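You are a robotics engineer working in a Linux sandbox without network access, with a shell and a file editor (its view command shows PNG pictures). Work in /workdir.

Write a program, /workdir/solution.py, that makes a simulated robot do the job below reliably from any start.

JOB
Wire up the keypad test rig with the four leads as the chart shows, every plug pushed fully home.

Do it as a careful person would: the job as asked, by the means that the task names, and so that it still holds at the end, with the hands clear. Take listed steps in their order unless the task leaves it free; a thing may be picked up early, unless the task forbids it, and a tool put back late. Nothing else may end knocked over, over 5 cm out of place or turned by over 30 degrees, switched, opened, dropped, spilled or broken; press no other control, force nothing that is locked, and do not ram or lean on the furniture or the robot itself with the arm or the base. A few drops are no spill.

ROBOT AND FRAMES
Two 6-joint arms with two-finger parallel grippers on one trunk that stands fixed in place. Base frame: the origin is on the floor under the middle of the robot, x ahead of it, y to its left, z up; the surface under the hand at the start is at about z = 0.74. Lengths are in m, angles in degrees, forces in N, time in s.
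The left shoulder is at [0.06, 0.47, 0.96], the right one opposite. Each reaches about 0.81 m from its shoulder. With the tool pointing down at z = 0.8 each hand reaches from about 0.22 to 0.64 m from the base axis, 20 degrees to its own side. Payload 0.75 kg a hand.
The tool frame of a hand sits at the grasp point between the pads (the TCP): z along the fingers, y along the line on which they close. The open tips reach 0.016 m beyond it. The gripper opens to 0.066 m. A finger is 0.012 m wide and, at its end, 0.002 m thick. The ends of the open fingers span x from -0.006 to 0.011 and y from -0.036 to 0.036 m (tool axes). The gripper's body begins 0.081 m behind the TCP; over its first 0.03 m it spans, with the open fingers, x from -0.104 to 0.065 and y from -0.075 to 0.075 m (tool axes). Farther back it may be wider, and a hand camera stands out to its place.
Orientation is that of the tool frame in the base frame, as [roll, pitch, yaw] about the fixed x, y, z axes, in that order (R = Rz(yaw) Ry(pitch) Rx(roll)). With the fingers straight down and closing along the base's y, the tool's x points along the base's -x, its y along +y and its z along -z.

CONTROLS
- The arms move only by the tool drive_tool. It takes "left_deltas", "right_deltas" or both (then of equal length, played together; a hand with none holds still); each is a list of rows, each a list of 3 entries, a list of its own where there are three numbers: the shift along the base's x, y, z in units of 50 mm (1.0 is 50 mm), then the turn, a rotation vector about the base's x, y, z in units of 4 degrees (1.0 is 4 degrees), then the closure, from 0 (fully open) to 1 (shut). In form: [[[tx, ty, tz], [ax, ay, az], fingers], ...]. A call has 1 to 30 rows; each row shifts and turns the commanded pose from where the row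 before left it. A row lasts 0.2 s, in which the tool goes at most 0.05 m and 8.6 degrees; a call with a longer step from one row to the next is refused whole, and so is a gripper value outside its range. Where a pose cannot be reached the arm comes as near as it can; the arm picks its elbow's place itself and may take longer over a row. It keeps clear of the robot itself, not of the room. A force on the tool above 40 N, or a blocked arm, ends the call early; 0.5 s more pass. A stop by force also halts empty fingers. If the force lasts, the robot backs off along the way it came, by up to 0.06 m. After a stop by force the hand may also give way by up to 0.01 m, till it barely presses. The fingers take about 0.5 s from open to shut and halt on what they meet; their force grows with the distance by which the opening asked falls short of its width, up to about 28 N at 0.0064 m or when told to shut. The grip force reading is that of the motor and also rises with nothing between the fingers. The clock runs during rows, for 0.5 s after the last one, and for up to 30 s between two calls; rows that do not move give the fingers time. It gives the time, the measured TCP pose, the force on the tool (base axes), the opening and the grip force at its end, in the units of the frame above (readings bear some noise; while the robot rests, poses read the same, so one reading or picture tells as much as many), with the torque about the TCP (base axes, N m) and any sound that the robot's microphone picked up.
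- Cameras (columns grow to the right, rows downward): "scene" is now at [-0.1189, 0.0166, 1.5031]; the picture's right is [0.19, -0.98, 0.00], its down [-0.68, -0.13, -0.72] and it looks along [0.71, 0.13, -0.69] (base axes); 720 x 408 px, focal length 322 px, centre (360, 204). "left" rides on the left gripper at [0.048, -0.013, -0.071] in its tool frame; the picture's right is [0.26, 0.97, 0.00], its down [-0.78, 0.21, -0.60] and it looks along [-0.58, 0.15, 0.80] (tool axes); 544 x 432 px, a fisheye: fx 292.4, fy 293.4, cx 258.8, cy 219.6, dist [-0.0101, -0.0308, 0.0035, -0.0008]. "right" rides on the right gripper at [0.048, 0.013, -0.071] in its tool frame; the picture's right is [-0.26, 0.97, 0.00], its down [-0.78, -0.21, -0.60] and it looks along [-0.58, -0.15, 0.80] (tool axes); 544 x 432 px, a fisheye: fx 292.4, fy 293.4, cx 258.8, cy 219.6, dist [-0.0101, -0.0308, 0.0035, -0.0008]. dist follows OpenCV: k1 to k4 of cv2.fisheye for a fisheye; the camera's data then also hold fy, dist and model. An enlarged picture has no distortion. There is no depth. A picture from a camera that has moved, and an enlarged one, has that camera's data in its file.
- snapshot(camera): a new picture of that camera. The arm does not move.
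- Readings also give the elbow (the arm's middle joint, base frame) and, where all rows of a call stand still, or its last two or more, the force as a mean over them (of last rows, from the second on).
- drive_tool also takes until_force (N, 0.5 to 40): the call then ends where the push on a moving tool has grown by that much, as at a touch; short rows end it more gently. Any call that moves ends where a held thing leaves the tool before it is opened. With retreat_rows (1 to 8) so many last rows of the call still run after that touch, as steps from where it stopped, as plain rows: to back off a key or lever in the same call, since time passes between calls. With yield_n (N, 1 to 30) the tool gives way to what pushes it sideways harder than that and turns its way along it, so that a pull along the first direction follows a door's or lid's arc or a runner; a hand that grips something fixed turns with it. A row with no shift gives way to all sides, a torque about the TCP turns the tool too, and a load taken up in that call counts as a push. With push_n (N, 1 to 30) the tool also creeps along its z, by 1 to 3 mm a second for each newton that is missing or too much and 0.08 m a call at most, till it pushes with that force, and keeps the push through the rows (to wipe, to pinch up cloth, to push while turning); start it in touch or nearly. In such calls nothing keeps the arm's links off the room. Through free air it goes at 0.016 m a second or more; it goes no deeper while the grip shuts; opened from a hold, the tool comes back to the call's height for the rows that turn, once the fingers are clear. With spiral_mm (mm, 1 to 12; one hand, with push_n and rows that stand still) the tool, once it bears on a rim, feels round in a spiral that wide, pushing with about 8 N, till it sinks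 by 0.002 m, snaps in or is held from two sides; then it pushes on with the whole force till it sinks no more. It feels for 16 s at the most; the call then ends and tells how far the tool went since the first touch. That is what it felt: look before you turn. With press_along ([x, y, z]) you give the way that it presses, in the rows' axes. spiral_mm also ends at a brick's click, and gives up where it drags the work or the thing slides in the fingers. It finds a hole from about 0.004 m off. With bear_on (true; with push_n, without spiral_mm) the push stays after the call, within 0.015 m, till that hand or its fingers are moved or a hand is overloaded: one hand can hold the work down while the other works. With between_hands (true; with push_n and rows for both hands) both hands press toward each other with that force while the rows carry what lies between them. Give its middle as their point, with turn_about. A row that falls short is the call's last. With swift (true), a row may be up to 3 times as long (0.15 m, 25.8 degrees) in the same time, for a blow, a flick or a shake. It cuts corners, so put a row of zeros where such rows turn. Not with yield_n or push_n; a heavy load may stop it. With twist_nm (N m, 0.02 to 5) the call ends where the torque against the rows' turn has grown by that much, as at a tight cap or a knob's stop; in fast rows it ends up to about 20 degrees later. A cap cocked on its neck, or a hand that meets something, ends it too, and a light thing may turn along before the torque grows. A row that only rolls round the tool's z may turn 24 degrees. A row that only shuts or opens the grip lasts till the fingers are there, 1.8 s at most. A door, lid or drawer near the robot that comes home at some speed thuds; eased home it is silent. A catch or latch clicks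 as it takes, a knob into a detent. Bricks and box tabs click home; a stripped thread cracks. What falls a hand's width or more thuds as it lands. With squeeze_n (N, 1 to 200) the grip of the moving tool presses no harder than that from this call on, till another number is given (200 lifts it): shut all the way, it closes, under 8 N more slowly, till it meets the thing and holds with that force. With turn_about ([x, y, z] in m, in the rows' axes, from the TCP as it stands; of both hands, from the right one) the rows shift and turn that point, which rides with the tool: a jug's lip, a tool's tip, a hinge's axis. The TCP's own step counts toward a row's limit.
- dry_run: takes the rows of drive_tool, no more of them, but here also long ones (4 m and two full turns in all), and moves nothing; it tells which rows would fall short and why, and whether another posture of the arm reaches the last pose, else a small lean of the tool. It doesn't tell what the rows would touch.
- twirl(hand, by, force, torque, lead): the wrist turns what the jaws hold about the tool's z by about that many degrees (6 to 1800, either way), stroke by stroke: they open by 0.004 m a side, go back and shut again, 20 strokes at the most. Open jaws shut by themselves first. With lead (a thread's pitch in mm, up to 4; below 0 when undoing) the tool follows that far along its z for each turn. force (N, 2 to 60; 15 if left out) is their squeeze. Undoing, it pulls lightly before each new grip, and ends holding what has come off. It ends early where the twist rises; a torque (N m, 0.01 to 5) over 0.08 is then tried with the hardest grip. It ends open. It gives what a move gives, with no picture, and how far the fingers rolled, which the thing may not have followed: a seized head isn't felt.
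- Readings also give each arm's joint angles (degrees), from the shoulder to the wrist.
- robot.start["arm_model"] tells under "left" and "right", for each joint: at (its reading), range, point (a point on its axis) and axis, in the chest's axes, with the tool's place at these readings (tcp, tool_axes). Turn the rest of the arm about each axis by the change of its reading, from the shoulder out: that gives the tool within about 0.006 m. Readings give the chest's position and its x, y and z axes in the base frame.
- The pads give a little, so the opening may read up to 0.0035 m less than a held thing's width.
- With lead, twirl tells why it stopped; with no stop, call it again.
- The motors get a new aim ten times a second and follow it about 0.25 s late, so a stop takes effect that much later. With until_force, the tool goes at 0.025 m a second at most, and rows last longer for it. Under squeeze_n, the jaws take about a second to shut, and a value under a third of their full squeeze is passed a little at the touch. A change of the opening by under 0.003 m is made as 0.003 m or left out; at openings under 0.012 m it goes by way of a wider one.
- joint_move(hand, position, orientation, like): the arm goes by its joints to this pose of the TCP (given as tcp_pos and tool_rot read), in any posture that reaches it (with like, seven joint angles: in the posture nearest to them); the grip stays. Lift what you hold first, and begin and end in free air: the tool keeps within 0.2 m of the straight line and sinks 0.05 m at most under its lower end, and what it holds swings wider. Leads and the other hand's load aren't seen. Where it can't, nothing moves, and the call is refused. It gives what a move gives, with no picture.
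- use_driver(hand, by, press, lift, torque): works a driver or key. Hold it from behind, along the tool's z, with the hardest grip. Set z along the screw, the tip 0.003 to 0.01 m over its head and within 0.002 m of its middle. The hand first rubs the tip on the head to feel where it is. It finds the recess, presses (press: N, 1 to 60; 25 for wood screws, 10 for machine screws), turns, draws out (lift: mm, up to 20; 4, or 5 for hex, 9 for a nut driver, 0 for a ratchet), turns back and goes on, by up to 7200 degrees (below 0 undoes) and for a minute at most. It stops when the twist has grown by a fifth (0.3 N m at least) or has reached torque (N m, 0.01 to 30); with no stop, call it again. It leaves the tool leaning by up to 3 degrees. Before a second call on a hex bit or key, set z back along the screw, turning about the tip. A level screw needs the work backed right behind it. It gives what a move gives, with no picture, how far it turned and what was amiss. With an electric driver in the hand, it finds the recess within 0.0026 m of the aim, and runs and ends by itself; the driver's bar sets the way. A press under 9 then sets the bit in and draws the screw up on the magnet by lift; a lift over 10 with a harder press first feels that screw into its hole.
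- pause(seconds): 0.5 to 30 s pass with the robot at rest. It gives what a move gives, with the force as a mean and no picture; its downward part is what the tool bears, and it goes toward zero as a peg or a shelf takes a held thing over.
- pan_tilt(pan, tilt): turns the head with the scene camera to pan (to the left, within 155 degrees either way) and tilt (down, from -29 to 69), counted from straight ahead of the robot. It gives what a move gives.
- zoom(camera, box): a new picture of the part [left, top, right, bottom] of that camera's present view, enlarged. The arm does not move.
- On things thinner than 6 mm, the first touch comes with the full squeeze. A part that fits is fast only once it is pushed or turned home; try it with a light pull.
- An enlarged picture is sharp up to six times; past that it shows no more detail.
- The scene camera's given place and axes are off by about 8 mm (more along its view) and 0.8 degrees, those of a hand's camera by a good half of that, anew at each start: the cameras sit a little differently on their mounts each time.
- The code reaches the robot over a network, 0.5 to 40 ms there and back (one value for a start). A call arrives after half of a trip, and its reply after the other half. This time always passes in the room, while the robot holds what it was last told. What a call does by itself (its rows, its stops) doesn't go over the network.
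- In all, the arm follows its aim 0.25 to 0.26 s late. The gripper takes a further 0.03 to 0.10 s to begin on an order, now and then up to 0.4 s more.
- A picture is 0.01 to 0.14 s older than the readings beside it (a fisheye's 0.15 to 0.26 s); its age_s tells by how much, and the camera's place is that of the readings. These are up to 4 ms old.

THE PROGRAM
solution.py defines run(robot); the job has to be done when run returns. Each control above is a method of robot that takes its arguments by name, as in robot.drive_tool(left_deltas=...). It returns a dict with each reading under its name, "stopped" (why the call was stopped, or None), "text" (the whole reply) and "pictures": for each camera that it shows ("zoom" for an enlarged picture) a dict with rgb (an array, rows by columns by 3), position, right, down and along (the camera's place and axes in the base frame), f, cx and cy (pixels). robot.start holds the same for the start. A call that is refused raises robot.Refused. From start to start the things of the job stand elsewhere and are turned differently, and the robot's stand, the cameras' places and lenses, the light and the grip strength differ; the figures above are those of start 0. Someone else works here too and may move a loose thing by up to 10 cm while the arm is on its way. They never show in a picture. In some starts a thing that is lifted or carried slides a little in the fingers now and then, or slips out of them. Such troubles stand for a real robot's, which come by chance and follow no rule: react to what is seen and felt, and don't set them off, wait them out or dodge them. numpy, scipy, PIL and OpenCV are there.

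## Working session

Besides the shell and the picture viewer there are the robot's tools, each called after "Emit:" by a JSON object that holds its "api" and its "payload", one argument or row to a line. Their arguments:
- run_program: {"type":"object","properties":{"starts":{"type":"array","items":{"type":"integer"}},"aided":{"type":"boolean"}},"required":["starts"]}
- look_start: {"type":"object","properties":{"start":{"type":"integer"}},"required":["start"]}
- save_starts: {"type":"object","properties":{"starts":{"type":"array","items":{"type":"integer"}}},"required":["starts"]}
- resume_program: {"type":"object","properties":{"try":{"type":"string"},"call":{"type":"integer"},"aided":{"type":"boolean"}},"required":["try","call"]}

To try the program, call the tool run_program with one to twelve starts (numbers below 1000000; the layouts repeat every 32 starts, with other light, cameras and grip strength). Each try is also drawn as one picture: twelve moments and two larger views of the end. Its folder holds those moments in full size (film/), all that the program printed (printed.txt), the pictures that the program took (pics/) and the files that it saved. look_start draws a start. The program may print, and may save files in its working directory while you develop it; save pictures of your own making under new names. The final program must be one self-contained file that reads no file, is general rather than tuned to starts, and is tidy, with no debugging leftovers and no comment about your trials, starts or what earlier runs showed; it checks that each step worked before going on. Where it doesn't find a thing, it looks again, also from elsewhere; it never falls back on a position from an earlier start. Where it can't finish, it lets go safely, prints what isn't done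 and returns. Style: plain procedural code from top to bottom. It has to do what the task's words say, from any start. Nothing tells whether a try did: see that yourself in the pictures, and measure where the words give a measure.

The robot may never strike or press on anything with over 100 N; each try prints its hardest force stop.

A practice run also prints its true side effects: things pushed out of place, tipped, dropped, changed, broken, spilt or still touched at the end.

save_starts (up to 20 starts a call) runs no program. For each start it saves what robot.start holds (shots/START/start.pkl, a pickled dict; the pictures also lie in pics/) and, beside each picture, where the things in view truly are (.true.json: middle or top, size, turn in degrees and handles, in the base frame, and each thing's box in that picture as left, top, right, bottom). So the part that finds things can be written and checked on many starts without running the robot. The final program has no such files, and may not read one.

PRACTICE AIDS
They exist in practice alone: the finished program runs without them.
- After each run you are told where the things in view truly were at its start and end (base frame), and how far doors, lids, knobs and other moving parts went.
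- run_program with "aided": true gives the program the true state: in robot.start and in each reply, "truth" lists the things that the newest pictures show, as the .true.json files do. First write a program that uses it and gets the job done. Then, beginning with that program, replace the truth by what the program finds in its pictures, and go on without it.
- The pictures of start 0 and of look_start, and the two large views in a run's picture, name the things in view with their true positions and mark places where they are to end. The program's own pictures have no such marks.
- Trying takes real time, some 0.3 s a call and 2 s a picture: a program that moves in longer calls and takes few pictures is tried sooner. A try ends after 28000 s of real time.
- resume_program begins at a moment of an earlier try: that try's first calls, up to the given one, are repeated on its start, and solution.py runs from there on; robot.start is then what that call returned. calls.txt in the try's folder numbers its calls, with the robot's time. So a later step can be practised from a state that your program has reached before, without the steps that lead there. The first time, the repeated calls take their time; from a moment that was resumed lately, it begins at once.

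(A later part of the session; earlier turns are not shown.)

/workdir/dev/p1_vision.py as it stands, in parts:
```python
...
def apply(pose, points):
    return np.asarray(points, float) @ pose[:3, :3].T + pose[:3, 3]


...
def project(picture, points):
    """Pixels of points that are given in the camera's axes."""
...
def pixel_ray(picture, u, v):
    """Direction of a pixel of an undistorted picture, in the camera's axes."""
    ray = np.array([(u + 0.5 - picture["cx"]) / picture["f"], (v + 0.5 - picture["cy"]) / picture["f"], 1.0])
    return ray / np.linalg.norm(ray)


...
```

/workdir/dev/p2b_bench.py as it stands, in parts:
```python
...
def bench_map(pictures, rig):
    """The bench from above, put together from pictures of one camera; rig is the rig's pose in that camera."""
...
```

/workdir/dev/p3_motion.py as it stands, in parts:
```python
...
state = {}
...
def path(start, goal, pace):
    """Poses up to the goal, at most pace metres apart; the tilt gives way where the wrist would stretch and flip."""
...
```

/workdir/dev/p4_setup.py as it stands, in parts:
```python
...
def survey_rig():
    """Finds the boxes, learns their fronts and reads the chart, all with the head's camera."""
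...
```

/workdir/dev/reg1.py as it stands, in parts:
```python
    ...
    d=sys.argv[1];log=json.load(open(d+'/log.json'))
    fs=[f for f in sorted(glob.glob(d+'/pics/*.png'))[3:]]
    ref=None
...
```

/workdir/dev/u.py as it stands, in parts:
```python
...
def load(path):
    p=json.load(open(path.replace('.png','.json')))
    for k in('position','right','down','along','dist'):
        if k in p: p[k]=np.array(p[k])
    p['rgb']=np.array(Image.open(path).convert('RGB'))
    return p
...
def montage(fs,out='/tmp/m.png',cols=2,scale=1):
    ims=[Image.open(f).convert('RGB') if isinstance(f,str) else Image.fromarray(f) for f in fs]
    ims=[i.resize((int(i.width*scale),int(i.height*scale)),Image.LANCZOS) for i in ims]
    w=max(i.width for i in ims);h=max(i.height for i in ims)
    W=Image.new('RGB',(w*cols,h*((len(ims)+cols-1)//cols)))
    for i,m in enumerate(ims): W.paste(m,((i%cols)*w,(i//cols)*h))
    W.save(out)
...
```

```bash
cd /workdir; sed -n 1250,1622p solution.py
```

```text
    """Pushes till the plug snaps, once more if it sticks in the hole; tells whether it snapped."""
    for sway in PLUGS[colour]["sway"]:
        snapped = push_home(colour, name, held, target, least_depth, FIRM, sway)
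        if snapped or not max(least_depth, 0.002) < tip_offset(colour, name, held)[0] < PLUGS[colour]["pin"] + 0.005:
            break
    return snapped


def leave_plug(colour):
    set_gap(grasp_gap(colour))
    pose = tool_pose()
    move(shifted(pose, -0.02 * pose[:3, 2]), shifted(pose, -0.07 * pose[:3, 2]), pace=0.01)


def plug_in(colour, name, held):
    """Carries the held plug to its socket and pushes it home; tells whether that worked."""
    state["bias"], pin = local_bias(state["sockets"][name]), PLUGS[colour]["pin"]
    roll = least_roll(name, inverse(held))
    move(shifted(seat_pose(name, 0.08, roll) @ inverse(held), UP * (CARRY_HEIGHT - SOCKET_HEIGHT + 0.012)), pace=0.02)
    for attempt, target in enumerate(([0, 0.3], [0, 0.3], [0, 1.4], [0, -0.8], [1, 0.3], [-1, 0.3])):
        held = line_up(colour, name, held, roll)
        if held is None:
            break
        if press_in(colour, name, held, np.array(target) / 1000, pin - DETENT - 0.003 if attempt < 2 else 0):
            state["snapped"][name] = colour
            state["tried"] = [entry for entry in state["tried"] if entry[0] not in (colour, name)]
            leave_plug(colour)
            return True
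        # A tip that met the box early tells what the camera can't: how far off the box is along the line of sight.
        early, ray = np.clip(tip_offset(colour, name, held)[0] + 0.001, -0.005, 0), line_of_sight(name)
        state["bias"] = shifted(state["bias"], early * ray / ray[0])
        for _ in range(12):
            depth = tip_offset(colour, name, held)[0]
            if depth > -0.02:
                move(seat_pose(name, pin - depth + 0.006, roll) @ inverse(held), pace=0.003)
    move(shifted(tool_pose(), -0.04 * AHEAD), pace=0.01)
    return False


def push_again(colour, name, out):
    """Takes hold of a plug that stands out of its socket and pushes it home."""
    state["bias"], grasp = local_bias(state["sockets"][name]), grasp_pose(best_tilt(name))
    plug = seat_pose(name, out, least_roll(name, grasp))
    tool = plug @ grasp
    want_gap(grasp_gap(colour) + 0.004)
    move(shifted(tool, 0.03 * UP - 0.09 * tool[:3, 2]), pace=0.03)
    for back in (0.05, 0.035, 0.02, 0.02, 0.01, 0.0, 0.0):
        move(shifted(tool, -back * tool[:3, 2]), pace=0.006)
        if back > 0.015:
            seen, share, _ = see_plug(colour, plug, 0.04, [0.02, 0.03, 0.03, 0.005, 0.005, 0.005])
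            if share > 0.5:
                state["bias"] = shifted(state["bias"], seen[:3, 3] - plug[:3, 3])
    set_gap(0)
    if holds(colour):
        most = FIRM if out > LOOSE else 9
        push_home(colour, name, inverse(tool_pose()) @ plug, np.zeros(2), 0, most, PLUGS[colour]["sway"][0])
    leave_plug(colour)


MOST_STEPS = 45
POOR = 9  # a step that costs more is done only when a closer look finds no better one


def check_plugs():
    """Parks the hand and sees which of the plugs that snapped in are still there; gives how far each stands out."""
    park()
    if not state["snapped"]:
        return {}
    picture = boxes_picture(state["rig_in_head"])
    outs = {name: stands_out(picture, name, colour) for name, colour in state["snapped"].items()}
    state["seated"] = {name: colour for name, colour in state["snapped"].items() if outs[name] is not None}
    return {name: outs[name] for name in state["seated"]}


def survey_from_head():
    """Gives, for each colour, where the bench map shows its lead."""
    rig = state["rig_in_head"]
    view = bench_map([close_up("scene", apply(rig, [-0.165, y, -0.04]), 0.175) for y in (-0.18, 0.29)], rig)
    scores = lead_scores(view, state["bench"]["scene"])
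    state["room"] = clearance(np.max(list(scores.values()), axis=0) > 0.3)
    return scores


def survey_from_hand(heading):
    """The same for a part of the bench from the left hand's camera, which also sees behind the robot's platform."""
    use_hand("left")
    state["bias"] = local_bias([0, 0.1, 0])
    want_gap(OPEN_GAP)
    travel(frame(aim(heading, 0), [0.28, 0.25, 0.95]), pace=0.04)
    view = bench_map([call("snapshot", camera="left")["pictures"]["left"]], inverse(hand_camera()))
    return lead_scores(view, state["bench"]["left"])


def inward(point, most):
    """A shift of at most so much from a point toward the free middle of the bench."""
    return AHEAD * np.clip(BENCH_MIDDLE - point[0], -most, most)


def touch_down():
    """Lowers the hand till it bears on the bench; tells whether nothing else stopped it."""
    for _ in range(4):
        height = read_pose()[2, 3]
        if drive(rest(7), push_n=5, press_along=[0, 0, -1])["stopped"]:
            return False
        if height - read_pose()[2, 3] < 0.0015:
            break
    return True


def let_go(gap):
    """Opens the fingers where they are and lifts them clear."""
    set_gap(gap)
    pose = tool_pose()
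    move(shifted(pose, 0.02 * UP), shifted(pose, inward(pose[:3, 3], 0.025) + 0.07 * UP))


def lay_flat(colour):
    """Leans the hand, which has a plug on its edge, so far to one side that the plug falls flat when it is let go."""
    pose = tool_pose()
    plan = plan_lean(colour, pose, obstacles())
    if plan:
        side, tool = plan
        note(colour, side, pose)
        # The plug goes the last stretch tip first, so that its cable trails straight behind it.
        lifted = shifted(pose, inward(pose[:3, 3], 0.012) + 0.06 * UP)
        move(lifted, shifted(tool, 0.06 * UP + 0.03 * tool[:3, 0]), pace=0.015)
        for height in (0.015, 0.004, 0.0):
            move(shifted(tool, height * (UP + tool[:3, 0])), pace=0.008)
        set_gap(0.02)
        upright = frame(aim(aim_angles(tool)[0], 0), tool[:3, 3] + 0.07 * UP)
        move(shifted(tool, 0.008 * UP - 0.03 * tool[:3, 2]), upright, pace=0.01)


def pick_plug(colour, plug, grasp):
    """Takes a plug that lies on the bench and lifts it; gives its pose in the tool's frame, or None."""
    state["bias"] = local_bias(plug[:3, 3])
    gap, away, tool = grasp_gap(colour), inward(plug[:3, 3], 0.035), plug @ grasp
    want_gap(0.045)
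    move(shifted(tool, away + UP * (TRAVEL_Z - tool[2, 3])), pace=0.04)
    for aside, height, half, leeway in ((1, 0.055, 0.06, 0.04), (1 / 3, 0.03, 0.04, 0.015), (0, 0.019, 0.035, 0.01)):
        if not move(shifted(tool, aside * away + height * UP)):
            return None
        seen, share, _ = see_plug(colour, plug, half, [0.1, 0.06, 0.15, 0.02, 0.02, 0.02], (0, 90, 45, -45))
        if share < 0.45 or np.linalg.norm(difference(plug, seen)[:3]) > leeway:
            note(colour, "unseen", plug)
            return None
        plug, tool = seen, suited_grasp(colour, seen, grasp)
        if tool is None:
            return None
        want_gap(gap + 0.004)
    want_gap(gap)
    for _ in range(2):
        move(shifted(tool, 0.016 * UP), pace=0.01)
    if not (move(shifted(tool, 0.004 * UP), pace=0.004) and touch_down()):
        return None
    set_gap(0)
    if not holds(colour):
        if holds_on_edge(colour):
            lay_flat(colour)
        return None
    pose = tool_pose()
    move(shifted(pose, 0.025 * UP), shifted(pose, away + CARRY_HEIGHT * UP), pace=0.015)
    return see_held(colour, inverse(grasp_pose(aim_angles(grasp)[1])))[0]


def put_down():
    """Lays what the fingers may hold on the free middle of the bench and lets go."""
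    pose = tool_pose()
    if state["closure"] == 1 and finger_gap() > 0.004 and pose[2, 3] > 0.035 - SOCKET_HEIGHT:
        aside = max(pose[1, 3], 0.0) if state["hand"] == "left" else min(pose[1, 3], -0.2)
        spot = [BENCH_MIDDLE, aside, 0.03 - SOCKET_HEIGHT]
        move(shifted(pose, inward(pose[:3, 3], 0.04)), frame(aim(*aim_angles(pose)[:2]), spot), pace=0.015)
        touch_down()
    let_go(0.031)


def pull_toward(goal, force):
    """Leads the hand toward a pose with no more than this pull, so that it stops where the lead is caught."""
    for _ in range(9):
        way = difference(read_pose(), as_read(goal, state["bias"]))
        distance = np.linalg.norm(way[:3])
        if distance < 0.015:
            return
        rows = min(int(distance / 0.004), 20)
        turning = np.r_[0, 0, 0, way[3:] * min(1.0, 0.06 / distance) / rows]
        reply = drive([turning] * rows, push_n=force, press_along=unit(way[:3]).tolist())
        left = np.linalg.norm(difference(tool_pose(), goal)[:3])
        if reply["stopped"] or left > distance - min(distance / 4, 0.015):
            return


def connect(colour, plug, grasp, name, draw):
    """Takes a plug from the bench to its socket, by way of a pose that draws the lead's other plug into the open."""
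    held = pick_plug(colour, plug, grasp)
    if well_held(held) and draw is not None:
        pull_toward(frame(tool_pose()[:3, :3], draw[:3, 3]), 6)
    if not (well_held(held) and holds(colour) and plug_in(colour, name, held)):
        put_down()


def see_cable(colour, guess):
    """The pose of a piece of cable, set right across its length by the hand's camera; None if it isn't there."""
    pose = inverse(hand_camera()) @ guess
    picture = close_up(state["hand"], pose[:3, 3], 0.05)
    along, across = np.mgrid[-12:13, -35:36] * 0.001
    view = sample(picture["rgb"], project(picture, apply(pose, np.stack([along, across, 0 * along], -1))))
    score = colour_score(view, state["bench"][state["hand"]], colour)
    score = cv2.GaussianBlur(score, (0, 0), 1.2) - 3 * np.abs(across)
    found = score.max(1) > 0.25
    if found.sum() < 12:
        return None
    slope, offset = theilslopes(across[0, score.argmax(1)][found], along[found, 0])[:2]
    return nudged(guess, [0, 0, np.clip(np.arctan(slope), -0.2, 0.2), 0, offset, 0])


def pinch_cable(colour, lying, grasp, gap):
    """Sets the fingers on the bench astride a piece of cable and shuts them; tells whether they have it."""
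    state["bias"] = local_bias(lying[:3, 3])
    cable, away = shifted(lying, -0.006 * UP), inward(lying[:3, 3], 0.025)
    want_gap(gap + 0.008)
    above = shifted(cable @ grasp, away)
    move(shifted(above, UP * (TRAVEL_Z - above[2, 3])), pace=0.04)
    for shift in (away + 0.045 * UP, away / 3 + 0.024 * UP):
        cable = see_cable(colour, cable) if move(shifted(cable @ grasp, shift)) else None
        if cable is None:
            return False
        want_gap(gap)
    for _ in range(3):
        for _ in range(2):
            move(shifted(cable @ grasp, 0.012 * UP), pace=0.01)
        if not touch_down():
            return False
        lowest = min(apply(tool_pose(), hand_points(gap))[:, 2])
        cable = see_cable(colour, shifted(cable, UP * (lowest + 0.002 - cable[2, 3])))
        if cable is None:
            return False
        aside = (inverse(cable) @ tool_pose() @ inverse(grasp))[1, 3]
        if abs(aside) < 0.004:
            break
        move(shifted(tool_pose(), 0.02 * UP), pace=0.01)
    else:
        return False
    set_gap(0.013)
    touch_down()
    drive([wind_up([0, 0, -5, 0, 0, 0]) - np.r_[0.008 * abs(grasp[2, 1]) * UP, 0, 0, 0]])
    set_gap(0)
    return 0.0012 < finger_gap() < 0.006


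def tug(colour, cable, grasp, gap, goal):
    """Takes a lead by its cable and draws it to where its plug lies free."""
    if pinch_cable(colour, cable, grasp, gap):
        pose = tool_pose()
        if move(shifted(pose, inward(pose[:3, 3], 0.012) + 0.03 * UP), pace=0.012) and finger_gap() < 0.0047:
            pull_toward(shifted(goal, UP * (pose[2, 3] + 0.03 - goal[2, 3])), min(5 + 2 * tried(colour, "tug"), 15))
            move(shifted(tool_pose(), -0.012 * UP), pace=0.012)
        touch_down()
    let_go(CABLE_GAP)


def lead_steps(colour, scores, plugs, blocks):
    """What can be done for a lead now, each as (cost, hand, action, the action's details)."""
    free = [name for name in state["wiring"][colour] if name not in state["seated"]]
    fenced = fenced_off(colour, scores)
    others = np.maximum(fenced, np.max([scores[other] for other in PLUGS if other != colour], axis=0) > 0.3)
    for other in PLUGS:
        for plug in plugs[other] if other != colour else []:
            others = np.maximum(others, footprint(plug, -BODY, PLUGS[other]["pin"], 0.005))
    clutter = np.max([others] + [footprint(plug, -BODY, PLUGS[colour]["pin"], 0.005) for plug in plugs[colour]], axis=0)
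    room = clearance(others)
    use_hand(state["hand_for"][free[-1]])
    awkward = abs(least_roll(free[-1], grasp_pose(26))) > 25
    # Seated plugs would hem in the loose ones that lie just before them.
    hindrance = 3 * sum(plugs[other][0][0, 3] > -0.12 and -0.02 < plugs[other][0][1, 3] - SOCKETS[name] < 0.08
                        for name in free for other in PLUGS if other != colour and plugs[other])
    steps = []
    for index, plug in enumerate(plugs[colour]):
        name = free[-1] if awkward else free[index]
        own = (scores[colour] > 0.3) * (1 - footprint(plug, -0.055, 0.02, PLUGS[colour]["half"][0] + 0.004))
        use_hand(state["hand_for"][name])
        out_of_turn = 5 * index * (state["hand"] == "left")
        plan = plan_grasp(colour, plug, best_tilt(name), np.maximum(others, own), blocks)
        trouble = POOR
        if plan:
            linking = covered(fenced, plug, [-BODY, -BODY / 2], [0.0])
            trouble = plan[0] + 4 * tried(colour, "connect", plug) + 15 * linking
            later, draw = (POOR if len(free) == 2 else 0), None
            if len(plugs[colour]) == 2:
                later, draw = plan_draw(colour, name, plug, plan[1], plugs[colour][1 - index], room, blocks)
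                later = min(later / 2, 5) + hindrance + out_of_turn
            steps.append((trouble + later, state["hand"], connect, (plug, plan[1], name, draw)))
        for hand in sorted({"left", state["hand"]}) if trouble > 3.5 else []:
            use_hand(hand)
            tugging = plan_tug(colour, name, plug, scores[colour], clutter, room, blocks)
            if tugging:
                urgent = len(free) == 2 and index == 0 and not plan
                cost = tugging[0] / 2 + (-3 if urgent else 4.5) + out_of_turn + 2 * tried(colour, "tug")
                steps.append((cost, hand, tug, tugging[1:]))
    return steps


def next_step(scores):
    """The best thing to do now, as (cost, colour, hand, action, details)."""
    blocks, steps, plugs, doubts = obstacles(), [], {}, {}
    for colour, ends in state["wiring"].items():
        count = sum(name not in state["seated"] for name in ends)
        found = [(30 * max(0.85 - quality, 0) + 3 * tried(colour, "unseen", plug) - quality / 100, plug)
                 for plug, quality in (find_plugs(scores, colour) if count else [])]
        found = sorted(found, key=lambda entry: entry[0])[:count]
        plugs[colour] = sorted((plug for _, plug in found), key=lambda plug: -plug[1, 3])
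        doubts[colour] = max((doubt for doubt, _ in found), default=0)
    for colour in PLUGS:
        if plugs[colour]:
            # First comes a lead that the others must not link with, then a begun one, then those near the boxes.
            begun = colour in state["seated"].values() or tried(colour, "tug")
            wait = -2 if begun else -40 * np.mean([plug[0, 3] for plug in plugs[colour]])
            wait += tried(colour, "connect") + doubts[colour]
            wait -= 15 * all(side_of(colour, other) for other in PLUGS if other != colour)
            steps += [(cost + wait, cost + doubts[colour], colour, *step)
                      for cost, *step in lead_steps(colour, scores, plugs, blocks)]
    return min(steps, key=lambda step: step[0])[1:] if steps else (np.inf, None, None, None, None)


def wire_up():
    """Looks, does the best step and looks again till all is wired; gives how far each seated plug stands out."""
    outs = check_plugs()
    for _ in range(MOST_STEPS):
        all_in = len(outs) == 2 * len(PLUGS)
        loose = [name for name, out in outs.items() if (out > LOOSE and tried(name, "push") < 3)
                 or (all_in and out > PLUGS[state["seated"][name]]["play"] and not tried(name, "push"))]
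        if loose:
            name = loose[0]
            note(name, "push", seat_pose(name, outs[name], 0))
            use_hand(state["hand_for"][name])
            push_again(state["seated"][name], name, outs[name])
        elif all_in:
            break
        else:
            step = next_step(survey_from_head())
            for heading in (90, -90, 0):
                if step[0] > POOR:
                    step = min(step, next_step(survey_from_hand(heading)), key=lambda step: step[0])
            _, colour, hand, action, details = step
            if hand != "left":
                use_hand("left")
                park()
            if action is None:
                return check_plugs()
            use_hand(hand)
            note(colour, action.__name__, details[0])
            action(colour, *details)
        outs = check_plugs()
    return outs


def run(robot):
    try:
        if not begin(robot):
            print("Not done: the boxes or the chart could not be made out, so nothing is wired.")
            return
        outs = wire_up()
    except robot.Refused as refusal:
        print("Stopped, since the robot refused a call:", refusal)
        outs = {}
        with contextlib.suppress(robot.Refused):
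            if state["closure"] == 1:
                put_down()
            outs = check_plugs()
    for colour, ends in state.get("wiring", {}).items():
        for name in ends:
            if outs.get(name, np.inf) > LOOSE:
                print(f"Not done: the {colour} lead is not home in {name}.")
```

Emit:
{"api": "run_program", "payload": {
  "starts": [28,29,30,31]
}}

```text
start 28: the program ran to its end; ended at 666 s after 490 calls; force stops 0; side effects: none; picture: runs/081_start28/film.png
truly, at the start (base frame, m): red lead middle [0.468, 0.019, 0.743]; red plug middle [0.488, 0.2, 0.746], turned -7.0 degrees; red plug middle [0.447, -0.161, 0.746], turned 173.0 degrees; yellow lead middle [0.441, 0.163, 0.743]; yellow plug middle [0.479, 0.399, 0.746], turned -9.0 degrees; yellow plug middle [0.403, -0.072, 0.746], turned 171.0 degrees; green lead middle [0.356, -0.007, 0.743]; green plug middle [0.329, 0.23, 0.746], turned 7.0 degrees; green plug middle [0.384, -0.245, 0.746], turned -173.0 degrees; blue lead middle [0.295, 0.2, 0.742]; blue plug middle [0.309, 0.473, 0.746], turned -3.0 degrees; blue plug middle [0.281, -0.074, 0.746], turned 177.0 degrees
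truly, at the end (base frame, m): red lead middle [0.416, -0.05, 0.765]; red plug middle [0.51, -0.012, 0.785], turned -93.0 degrees; red plug middle [0.511, -0.104, 0.785], turned -90.0 degrees; yellow lead middle [0.393, 0.214, 0.759]; yellow plug middle [0.512, 0.289, 0.785], turned -90.0 degrees; yellow plug middle [0.512, 0.143, 0.785], turned -90.0 degrees; green lead middle [0.396, 0.144, 0.762]; green plug middle [0.513, 0.237, 0.785], turned -90.0 degrees; green plug middle [0.513, 0.039, 0.785], turned -89.0 degrees; blue lead middle [0.389, 0.241, 0.76]; blue plug middle [0.512, 0.393, 0.785], turned -90.0 degrees; blue plug middle [0.512, 0.091, 0.785], turned -90.0 degrees; top frame middle [0.46, -0.442, 0.761], turned -90.0 degrees; green membrane middle [0.46, -0.53, 0.757], turned -90.0 degrees; parts rest middle [0.46, -0.53, 0.748], turned -90.0 degrees; blue dome sheet middle [0.46, -0.618, 0.759], turned -90.0 degrees

start 29: the program ran to its end; ended at 722 s after 519 calls; force stops 0; side effects: none; picture: runs/081_start29/film.png
truly, at the start (base frame, m): red lead middle [0.452, 0.1, 0.743]; red plug middle [0.476, 0.28, 0.746], turned -4.0 degrees; red plug middle [0.42, -0.079, 0.746], turned 170.0 degrees; yellow lead middle [0.492, 0.186, 0.743]; yellow plug middle [0.499, 0.424, 0.746], turned -2.0 degrees; yellow plug middle [0.485, -0.053, 0.746], turned 178.0 degrees; green lead middle [0.352, 0.2, 0.743]; green plug middle [0.36, 0.438, 0.746], turned 0.0 degrees; green plug middle [0.355, -0.036, 0.746], turned -167.0 degrees; blue lead middle [0.384, -0.003, 0.742]; blue plug middle [0.326, 0.254, 0.746], turned -7.0 degrees; blue plug middle [0.444, -0.265, 0.746], turned -167.0 degrees
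truly, at the end (base frame, m): red lead middle [0.415, -0.054, 0.768]; red plug middle [0.51, -0.012, 0.785], turned 81.0 degrees; red plug middle [0.511, -0.104, 0.785], turned -90.0 degrees; yellow lead middle [0.396, 0.221, 0.759]; yellow plug middle [0.512, 0.289, 0.785], turned -90.0 degrees; yellow plug middle [0.512, 0.143, 0.785], turned -90.0 degrees; green lead middle [0.401, 0.155, 0.762]; green plug middle [0.513, 0.237, 0.785], turned -90.0 degrees; green plug middle [0.513, 0.039, 0.785], turned -89.0 degrees; blue lead middle [0.388, 0.247, 0.759]; blue plug middle [0.512, 0.393, 0.785], turned -90.0 degrees; blue plug middle [0.512, 0.091, 0.785], turned -90.0 degrees; top frame middle [0.46, -0.442, 0.761], turned -90.0 degrees; green membrane middle [0.46, -0.53, 0.757], turned -90.0 degrees; parts rest middle [0.46, -0.53, 0.748], turned -90.0 degrees; blue dome sheet middle [0.46, -0.618, 0.759], turned -90.0 degrees

start 30: the program ran to its end; ended at 765 s after 554 calls; force stops 0; side effects: none; picture: runs/081_start30/film.png
truly, at the start (base frame, m): red lead middle [0.435, 0.029, 0.743]; red plug middle [0.44, 0.211, 0.746], turned -2.0 degrees; red plug middle [0.43, -0.153, 0.746], turned 178.0 degrees; yellow lead middle [0.426, 0.174, 0.743]; yellow plug middle [0.435, 0.412, 0.746], turned -2.0 degrees; yellow plug middle [0.416, -0.064, 0.746], turned 178.0 degrees; green lead middle [0.482, 0.153, 0.743]; green plug middle [0.482, 0.392, 0.746], turned 0.0 degrees; green plug middle [0.482, -0.086, 0.746], turned 180.0 degrees; blue lead middle [0.292, 0.091, 0.742]; blue plug middle [0.28, 0.364, 0.746], turned 2.0 degrees; blue plug middle [0.303, -0.183, 0.746], turned -178.0 degrees
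truly, at the end (base frame, m): red lead middle [0.416, -0.049, 0.766]; red plug middle [0.51, -0.012, 0.785], turned -91.0 degrees; red plug middle [0.511, -0.104, 0.785], turned -90.0 degrees; yellow lead middle [0.392, 0.229, 0.761]; yellow plug middle [0.512, 0.289, 0.785], turned -90.0 degrees; yellow plug middle [0.512, 0.143, 0.785], turned -90.0 degrees; green lead middle [0.427, 0.18, 0.76]; green plug middle [0.513, 0.237, 0.785], turned -90.0 degrees; green plug middle [0.513, 0.039, 0.785], turned -90.0 degrees; blue lead middle [0.405, 0.217, 0.758]; blue plug middle [0.512, 0.393, 0.785], turned -89.0 degrees; blue plug middle [0.512, 0.091, 0.785], turned -90.0 degrees; top frame middle [0.46, -0.442, 0.761], turned -90.0 degrees; green membrane middle [0.46, -0.53, 0.757], turned -90.0 degrees; parts rest middle [0.46, -0.53, 0.748], turned -90.0 degrees; blue dome sheet middle [0.46, -0.618, 0.759], turned -90.0 degrees

start 31: the program ran to its end; ended at 620 s after 467 calls; force stops 1, the hardest at 40 N; side effects: none; picture: runs/081_start31/film.png
truly, at the start (base frame, m): red lead middle [0.42, 0.125, 0.743]; red plug middle [0.438, 0.306, 0.746], turned -6.0 degrees; red plug middle [0.402, -0.056, 0.746], turned 174.0 degrees; yellow lead middle [0.371, 0.159, 0.743]; yellow plug middle [0.38, 0.397, 0.746], turned -2.0 degrees; yellow plug middle [0.361, -0.079, 0.746], turned 178.0 degrees; green lead middle [0.275, -0.006, 0.743]; green plug middle [0.305, 0.231, 0.746], turned -7.0 degrees; green plug middle [0.245, -0.243, 0.746], turned 173.0 degrees; blue lead middle [0.278, 0.163, 0.742]; blue plug middle [0.315, 0.434, 0.746], turned -8.0 degrees; blue plug middle [0.24, -0.108, 0.746], turned 172.0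 degrees
truly, at the end (base frame, m): red lead middle [0.366, -0.05, 0.769]; red plug middle [0.46, -0.103, 0.785], turned -92.0 degrees; red plug middle [0.46, -0.012, 0.785], turned -88.0 degrees; yellow lead middle [0.348, 0.228, 0.758]; yellow plug middle [0.462, 0.289, 0.785], turned -90.0 degrees; yellow plug middle [0.462, 0.143, 0.785], turned -90.0 degrees; green lead middle [0.386, 0.171, 0.765]; green plug middle [0.463, 0.237, 0.785], turned -90.0 degrees; green plug middle [0.463, 0.039, 0.785], turned 91.0 degrees; blue lead middle [0.34, 0.244, 0.759]; blue plug middle [0.462, 0.393, 0.785], turned -90.0 degrees; blue plug middle [0.462, 0.091, 0.785], turned -90.0 degrees; top frame middle [0.41, -0.442, 0.761], turned -90.0 degrees; green membrane middle [0.41, -0.53, 0.757], turned -90.0 degrees; parts rest middle [0.41, -0.53, 0.748], turned -90.0 degrees; blue dome sheet middle [0.41, -0.618, 0.759], turned -90.0 degrees
```

```bash
cd /workdir/dev; ls; cat u.py; cat devsol.py; cat build.py; cat mm.py; cat t2.py; cat rep.py; cat s.sh; wc -l p?*.py
```

```text
__pycache__
a.py
ab.py
ba0.py
build.py
built_068.txt
built_080.txt
dbg.py
devsol.py
ev.py
exp.py
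kin.py
lib.py
mm.py
names.py
old
old10
old11
old2
old3
old4
old5
old6
old7
old8
old9
p1_vision.py
p2_rig.py
p2b_bench.py
p3_motion.py
p4_setup.py
p5_plan.py
p6_plug.py
p7_insert.py
p8_job.py
p9_run.py
q.pkl
q.py
q2.py
q3.pkl
q3.py
r1.py
reg0.py
reg1.py
rep.py
s.sh
st.py
t.py
t2.py
t3.py
u.py
viz.py
watch.py
wig.py
x1.py
import json,numpy as np,cv2
from PIL import Image
def load(path):
    p=json.load(open(path.replace('.png','.json')))
    for k in('position','right','down','along','dist'):
        if k in p: p[k]=np.array(p[k])
    p['rgb']=np.array(Image.open(path).convert('RGB'))
    return p
def ray(p,u,v):
    d=p['right']*(u-p['cx'])/p['f']+p['down']*(v-p['cy'])/p['f']+p['along']
    return d/np.linalg.norm(d)
def onz(p,u,v,z=0.74):
    d=ray(p,u,v); return p['position']+d*(z-p['position'][2])/d[2]
def montage(fs,out='/tmp/m.png',cols=2,scale=1):
    ims=[Image.open(f).convert('RGB') if isinstance(f,str) else Image.fromarray(f) for f in fs]
    ims=[i.resize((int(i.width*scale),int(i.height*scale)),Image.LANCZOS) for i in ims]
    w=max(i.width for i in ims);h=max(i.height for i in ims)
    W=Image.new('RGB',(w*cols,h*((len(ims)+cols-1)//cols)))
    for i,m in enumerate(ims): W.paste(m,((i%cols)*w,(i//cols)*h))
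    W.save(out)
def plot(series,size=(320,200),line=True,title=''):
    im=np.full((size[1],size[0],3),255,np.uint8)
    X=np.concatenate([s[0] for s in series]);Y=np.concatenate([s[1] for s in series])
    f=lambda x,y:(int(30+(x-X.min())/(np.ptp(X)+1e-9)*(size[0]-40)),int(size[1]-20-(y-Y.min())/(np.ptp(Y)+1e-9)*(size[1]-40)))
    for (x,y),c in zip(series,[(0,0,200),(200,0,0),(0,150,0),(150,0,150)]*3):
        P=[f(a,b) for a,b in zip(x,y)]
        for p in P: cv2.circle(im,p,2,c,-1)
        if line: cv2.polylines(im,[np.array(P)],False,c,1)
    cv2.putText(im,'%s y %.2f..%.2f'%(title,Y.min(),Y.max()),(2,12),0,.42,(0,0,0),1);cv2.putText(im,'x %.2f..%.2f'%(X.min(),X.max()),(60,size[1]-4),0,.42,(0,0,0),1)
    return im
def pic_of(run,call):
    import glob
    calls=[int(l.split()[0]) for l in open(run+'/calls.txt') if l.split()[-1]=='zoom']
    return load(sorted(glob.glob(run+'/pics/*_zoom.png'),key=lambda f:int(f.split('/')[-1].split('_')[0]))[calls.index(call)])
import sys; sys.path.insert(0,'/workdir/dev')
from exp import *
"""Joins the parts into one file without the debugging statements."""
import ast,re,sys,glob
out=[]
for f in sorted(glob.glob('/workdir/dev/p[0-9]*_*.py'),key=lambda f:f.split('/')[-1].replace('_',' ')):
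    src=open(f).read();lines=src.split('\n');drop=set()
    for n in ast.walk(ast.parse(src)):
        if isinstance(n,ast.Expr) and isinstance(n.value,ast.Call) and getattr(n.value.func,'id','')=='debug':
            drop|=set(range(n.lineno-1,n.end_lineno))
    keep=[l for i,l in enumerate(lines) if i not in drop and not l.endswith('# DEV') and not re.match(r'from p\d\w* import',l)]
    out.append('\n'.join(keep).strip('\n'))
text=re.sub(r'\n{4,}','\n\n\n','\n\n\n'.join(out))+'\n'
ast.parse(text)
open(sys.argv[1] if len(sys.argv)>1 else '/workdir/solution.py','w').write(text)
print(len(text.split('\n')),'lines; longest',max(map(len,text.split('\n'))))
import sys,glob
from PIL import Image,ImageDraw
ims=[]
for a in sys.argv[1:]:
    r,_,ns=a.partition(':');r='../runs/'+r.replace('_','_start')
    fs=sorted(glob.glob(r+'/m*.png'))
    if ns: fs=[r+'/m%03d.png'%int(n) for n in ns.split(',')]
    for f in fs:
        im=Image.open(f).crop((60,0,850,290)).resize((526,193),Image.LANCZOS);ImageDraw.Draw(im).text((3,180),f[8:],fill=(255,255,255));ims.append(im)
W,H=ims[0].size;M=Image.new('RGB',(W*3,H*((len(ims)+2)//3)))
for i,im in enumerate(ims): M.paste(im,(i%3*W,i//3*H))
M.save('/tmp/a.png')
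from ev import *
import time
J.HOOK[0]=lambda *a,**k:print(*a)
def load_state(f):
    state.clear();state.update(pickle.load(open(f,'rb'))[0])
    if 'hands' not in state:
        state['hand']='left';state['rig_place']=state['rig0'][:3,3]
        state['hands']={'right':dict(hand='right',closure=0,mount=state['mount'],bias=state['bias'],local={'5 V':state['local']['5 V']})}
        state['hand_for']={n:'left' for n in state['local']}
        if posture_at(seat_pose('5 V',0,0)@grasp_pose(26))[1]>0.662: state['hand_for']['5 V']='right';del state['local']['5 V']
if __name__=='__main__':
  for f in sys.argv[1:]:
    r,n=f.split('/');r='../runs/'+r.replace('_','_start')
    load_state(r+'/s%s.pkl'%n);print('==',f)
    t=time.time();cost,colour,hand,action,d=next_step(lead_scores(load_map(r+'/m%s.png'%n),state['bench']['scene']))
    print('  ->',colour,hand,action.__name__,'%.1f'%cost,d[0][:2,3]*1000,aim_angles(d[1]),d[2],None if d[3] is None else d[3][:2,3]*1000,'%.1fs'%(time.time()-t))
import glob
def rep(old,new):
    hits=[f for f in sorted(glob.glob('/workdir/dev/p[0-9]*_*.py')) if old in open(f).read()]
    assert len(hits)==1 and open(hits[0]).read().count(old)==1,(hits,old)
    s=open(hits[0]).read();open(hits[0],'w').write(s.replace(old,new))
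#!/bin/bash
# one line of steps for each run
for f in /workdir/runs/$1*/log.txt; do echo -n "$(basename $(dirname $f)): "; grep -a "\* \|STOP\|outs" $f | python3 -c "
import sys,re
o=[];last=''
for l in sys.stdin:
    w=l.split()
    if 'outs' in l:
        last=re.sub(r'np.float64|[()\'{}]','',l.split('outs')[1].strip())
        if 'None' in l: o.append('GONE')
    elif 'STOP' in l: o.append('STOP@'+w[0])
    elif 'FAILED' in l: o.append('X@%.0f'%float(w[0]))
    elif 'again' in l: o.append('again:'+w[4])
    elif 'step' in l: o.append(w[3][0]+('-tug' if w[4]=='tug' else ''))
    elif 'pushed' in l: o.append(('(%.0f)' if 'True' in l else '(no %.0f)')%float(w[-2]))
print(' '.join(o).replace(' (','('),'|',last)
"; done
  226 p1_vision.py
  180 p2_rig.py
   79 p2b_bench.py
  177 p3_motion.py
  172 p4_setup.py
  254 p5_plan.py
   90 p6_plug.py
  153 p7_insert.py
  316 p8_job.py
   20 p9_run.py
 1667 total
```

View /workdir/runs/081_start31/film.png

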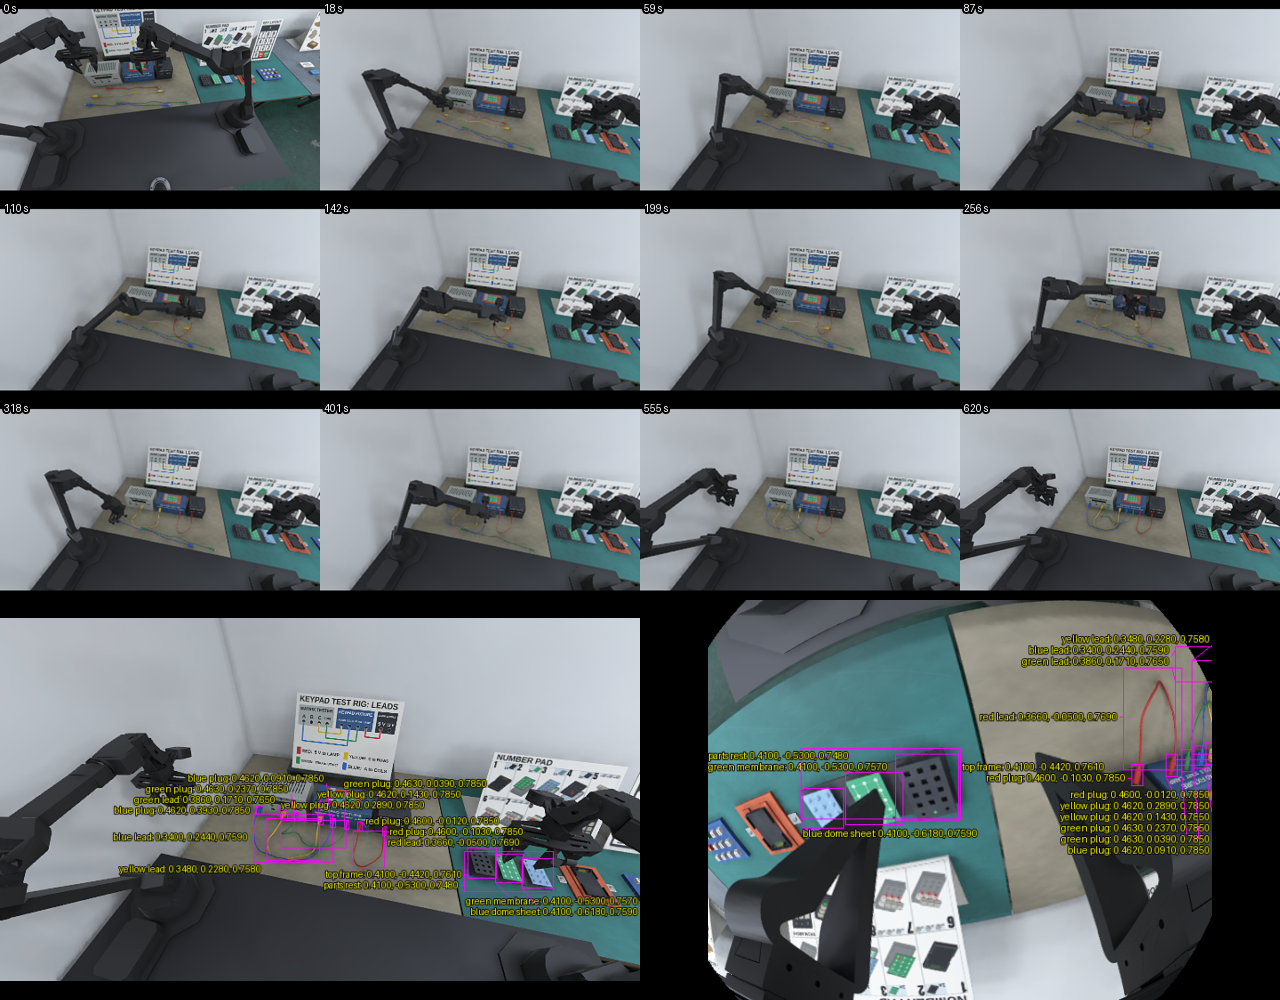

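```bash
cd /workdir/dev; cat ev.py; cat exp.py; grep -n "debug\|DEV" p8_job.py p5_plan.py p2b_bench.py | cut -c1-220; ls ../runs | sed 's/_start/ /' | awk '{a[$1]=a[$1]" "$2} END{for(k in a) print k":"a[k]}' | sort | tail -16
```

```text
import glob,pickle,re,sys
from p8_job import *
import p8_job as J
np.set_printoptions(precision=1,suppress=True,linewidth=200,formatter={'float':lambda x:'%5.1f'%x})
def setup(run):
    state.update(pickle.load(open(sorted(glob.glob(run+'/s*.pkl'))[0],'rb'))[0])
def set_tool(T,gap):
    state['reading']=dict(state['reading'],left_tcp_pos=T[:3,3],left_tool_rot=Rotation.from_matrix(T[:3,:3]).as_euler('xyz',degrees=True),left_finger_gap=gap)
def looks(run):
    setup(run)
    for f in sorted(glob.glob(run+'/k*.pkl')):
        (picture,rig,name,colour,held,camera,gap),true=pickle.load(open(f,'rb'))
        set_tool(camera@state['mount'],gap)
        yield int(f[-7:-4]),picture,rig,name,colour,held,true
def eul(T): return np.r_[T[:3,3]*1000,Rotation.from_matrix(T[:3,:3]).as_euler('xyz',degrees=True)]
def run_of(s): return sorted(glob.glob('../runs/03[67]_start%d'%s))[-1]
def load_map(f):
    from PIL import Image
    v=np.array(Image.open(f));o=np.zeros((*MAP_SIZE,3),np.uint8);o[:len(v)]=v[:MAP_SIZE[0]];return o
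import pickle,importlib,os
J=importlib.import_module('p9_run')
globals().update({k:v for k,v in vars(J).items() if not k.startswith('__')})
import dbg; from dbg import pp,extra
dbg.install(J)
def st(tag): r=state['reading'];debug(tag,pp(tool_pose()),r['left_contact_force'],'%.4f'%r['left_finger_gap'],r['left_gripper_force'],r['stopped'],extra(r))
def things(r):
    T=r['truth'];return T['things'] if isinstance(T,dict) else T
def tplug(cam,c,near):
    T=things(call('snapshot',camera=cam))
    t=min([t for t in T if t['name']==c+' plug'],key=lambda t:np.linalg.norm(np.array(t['centre'])-near))
    return np.array(t['centre']),t.get('yaw'),t.get('tilt')
def resume(robot,f):
    o=pickle.load(open(f,'rb'));state.update(o[0]);state['robot']=robot;state['reading']=robot.start
    return o[1:]
def save(*a,f='state.pkl'): pickle.dump(({k:v for k,v in state.items() if k!='robot'},*a),open(f,'wb'))
def true_pose(c):
    p,yaw,tilt=tplug('left',c,tool_pose()[:3,3])
    R=turn([0,0,np.radians(yaw+90)])@turn([0,np.radians(90-tilt),0])
    L=PLUGS[c]['pin'];P=frame(R,p+R@[(L+.038)/2-L,0,0])
    return P
p8_job.py:14:    debug("outs", {name: out if out is None else round(out * 1000, 1) for name, out in outs.items()})
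p8_job.py:25:    debug("survey", map=view)
p8_job.py:36:    debug("hand survey", map=view)
p8_job.py:51:        debug("  touch", (height - read_pose()[2, 3]) * 1000, tool_pose()[:3, 3] * 1000, tool_force())
p8_job.py:70:        debug("* step roll", colour, side, pp(tool))
p8_job.py:77:        debug("  rolled", pp(tool_pose()), tool_force())
p8_job.py:93:        debug("  off", pp(inverse(plug) @ seen))
p8_job.py:106:    debug("  down", pp(inverse(plug) @ tool_pose() @ inverse(grasp)), aim_angles(tool_pose()), tool_force())
p8_job.py:108:    debug("  shut", "%.4f" % finger_gap(), tool_force())
p8_job.py:140:        debug("  pull", distance * 1000, (goal - tool_pose())[:3, 3] * 1000, aim_angles(tool_pose()), tool_force())
p8_job.py:151:        debug("* FAILED")
p8_job.py:164:    debug("  cable", found.sum(), show=(picture, np.stack([along[:, 0], across[0, score.argmax(1)], 0 * along[:, 0]], -1)[found], pose))
p8_job.py:193:        debug("  aside", aside * 1000, aim_angles(tool_pose()), tool_pose()[:3, 3] * 1000, tool_force())
p8_job.py:202:    debug("  preload", tool_pose()[:3, 3] * 1000, tool_force())
p8_job.py:204:    debug("  cable gap", "%.4f" % finger_gap(), tool_pose()[:3, 3] * 1000, tool_force())
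p8_job.py:215:        debug("  carried", "%.4f" % finger_gap())
p8_job.py:217:    else: debug("* FAILED")  # DEV
p8_job.py:259:    debug("  options", colour, [(plug[:2, 3] * 1000, round(aim_angles(plug @ grasp_pose(0))[0])) for plug in plugs[colour]], hindrance, [(round(float(o[0]), 1), o[1][0] + "-" + o[2].__name__) for o in steps
p8_job.py:294:            debug("* step again", name, outs[name] * 1000)
p8_job.py:312:            debug("* step", colour, action.__name__, hand, step[0], details[0][:2, 3] * 1000, aim_angles(details[1]), details[2], None if details[3] is None else details[3][:2, 3] * 1000)
066: 67
067: 67
068: 72 73
069: 100 101 74 75 76 77 78 79 96 97 98 99
070: 79
071: 79
072: 79
073: 76
074: 79
075: 79
076: 79
077: 102 106 108 111
078: 103 104 105 107 128 129 130 133 134 138 140 143
079: 160 161 162 163 164 165 167 171 172 173 174 175
080: 16 17 18 19 20 21 22 23 24 25 26 27
081: 28 29 30 31
```

```bash
cd /workdir/dev; cat > remap.py <<'EOF'
"""Rebuilds the head's bench maps of a run from its saved pictures."""
import sys,glob,pickle,os
from u import *
from p8_job import *
import p8_job as J
class Fake:
    def __init__(s,run):
        s.files=sorted(glob.glob(run+'/pics/*.png'),key=lambda f:int(f.split('/')[-1].split('_')[0]))
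        s.files=[f for f in s.files if not f.split('/')[-1].startswith('000')];s.k=0
    def pan_tilt(s,**a): return {}
    def snapshot(s,camera): s.k+=1;return {'pictures':{camera:load(s.files[s.k-1])}}
    def zoom(s,**a): s.k+=1;return {'pictures':{'zoom':load(s.files[s.k-1])}}
def maps(run):
    r=Fake(run);state.clear();state.update(robot=r,lens={},bench={})
    assert survey_rig()
    rig=state['rig_in_head'];head=state['lens']['scene'];out=[];prev=None
    want=[project(head,apply(rig,[-0.165,y,-0.04])) for y in(-0.18,0.29)]
    for f in r.files[r.k:]:
        if 'zoom' not in f or Image.open(f).size!=(720,408): continue
        p=load(f);c=project(head,pixel_ray(p,360,204))
        kind=[np.linalg.norm(c-w)<25 for w in want]
        if kind[0]: prev=p
        elif kind[1] and prev is not None: out.append((f.split('/')[-1][:-9],bench_map([prev,p],rig)));prev=None
    return out,state['bench']['scene'],state['rig_place']
def one(run):
    try: res=maps(run)
    except Exception as e: return print(run,'ERR',repr(e))
    pickle.dump(res,open('/tmp/maps/'+os.path.basename(run)+'.pkl','wb'));print(run,len(res[0]),res[2].round(3),flush=True)
if __name__=='__main__':
    from multiprocessing import Pool
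    os.makedirs('/tmp/maps',exist_ok=True)
    Pool(4).map(one,[r for a in sys.argv[1:] for r in sorted(glob.glob('../runs/'+a+'*'))],1)
EOF
nproc; time OMP_NUM_THREADS=1 python remap.py 077 078 079 080 081 069 2>&1 | tail -70
```

```text
2
../runs/077_start108 8 [0.5 0.1 0.8]
../runs/077_start102 9 [0.5 0.1 0.8]
../runs/077_start106 9 [0.5 0.  0.8]
../runs/077_start111 11 [0.5 0.  0.8]
../runs/078_start103 10 [0.5 0.1 0.8]
../runs/078_start104 9 [0.5 0.1 0.8]
../runs/078_start105 11 [0.5 0.1 0.8]
../runs/078_start107 11 [0.5 0.1 0.8]
../runs/078_start128 11 [0.5 0.1 0.8]
../runs/078_start129 10 [0.5 0.1 0.8]
../runs/078_start130 12 [0.5 0.1 0.8]
../runs/078_start133 17 [0.5 0.1 0.8]
../runs/078_start134 11 [0.5 0.1 0.8]
../runs/078_start138 9 [0.5 0.1 0.8]
../runs/078_start140 10 [0.5 0.1 0.8]
../runs/078_start143 10 [0.6 0.1 0.8]
../runs/079_start160 11 [0.5 0.1 0.8]
../runs/079_start161 9 [0.5 0.1 0.8]
../runs/079_start163 9 [0.5 0.2 0.8]
../runs/079_start162 11 [0.5 0.1 0.8]
../runs/079_start164 11 [0.5 0.1 0.8]
../runs/079_start165 10 [0.5 0.1 0.8]
../runs/079_start171 10 [0.5 0.1 0.8]
../runs/079_start167 13 [0.5 0.1 0.8]
../runs/079_start172 9 [0.5 0.1 0.8]
../runs/079_start173 10 [0.5 0.1 0.8]
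../runs/079_start175 11 [0.5 0.1 0.8]
../runs/079_start174 11 [0.5 0.2 0.8]
../runs/080_start16 16 [0.5 0.1 0.8]
../runs/080_start17 12 [0.5 0.2 0.8]
../runs/080_start19 15 [0.5 0.1 0.8]
../runs/080_start18 14 [0.5 0.1 0.8]
../runs/080_start21 9 [0.5 0.1 0.8]
../runs/080_start20 12 [0.5 0.1 0.8]
../runs/080_start22 12 [0.5 0.1 0.8]
../runs/080_start23 9 [0.5 0.1 0.8]
../runs/080_start25 11 [0.5 0.1 0.8]
../runs/080_start24 15 [0.5 0.1 0.8]
../runs/080_start26 15 [0.5 0.1 0.8]
../runs/080_start27 12 [0.5 0.1 0.8]
../runs/081_start28 10 [0.5 0.1 0.8]
../runs/081_start29 11 [0.5 0.1 0.8]
../runs/081_start30 12 [0.5 0.1 0.8]
../runs/081_start31 9 [0.5 0.1 0.8]
../runs/069_start101 ERR AssertionError()
../runs/069_start77 ERR AssertionError()
../runs/069_start96 ERR AssertionError()
../runs/069_start100 ERR AssertionError()
../runs/069_start76 ERR AssertionError()
../runs/069_start97 ERR AssertionError()
../runs/069_start74 ERR AssertionError()
../runs/069_start78 ERR AssertionError()
../runs/069_start99 ERR AssertionError()
../runs/069_start75 ERR AssertionError()
../runs/069_start79 ERR AssertionError()
../runs/069_start98 ERR AssertionError()
real	1m1.534s
user	1m49.743s
sys	0m9.266s
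```

```bash
cd /workdir/dev; cat > fm.py <<'EOF'
import pickle,glob,numpy as np,cv2
from u import *
seen={}
for f in sorted(glob.glob('/tmp/maps/*.pkl')): seen[int(f.split('start')[1][:-4])%32]=f
ims=[]
for k in sorted(seen):
    m=pickle.load(open(seen[k],'rb'))[0][0][1].copy();cv2.putText(m,str(k),(5,330),0,1.2,(255,255,255),2);ims.append(m)
print(sorted(seen))
montage(ims,'/tmp/a.png',4,0.5)
EOF
python fm.py
```

```text
[0, 1, 2, 3, 4, 5, 6, 7, 8, 9, 10, 11, 12, 13, 14, 15, 16, 17, 18, 19, 20, 21, 22, 23, 24, 25, 26, 27, 28, 29, 30, 31]
```

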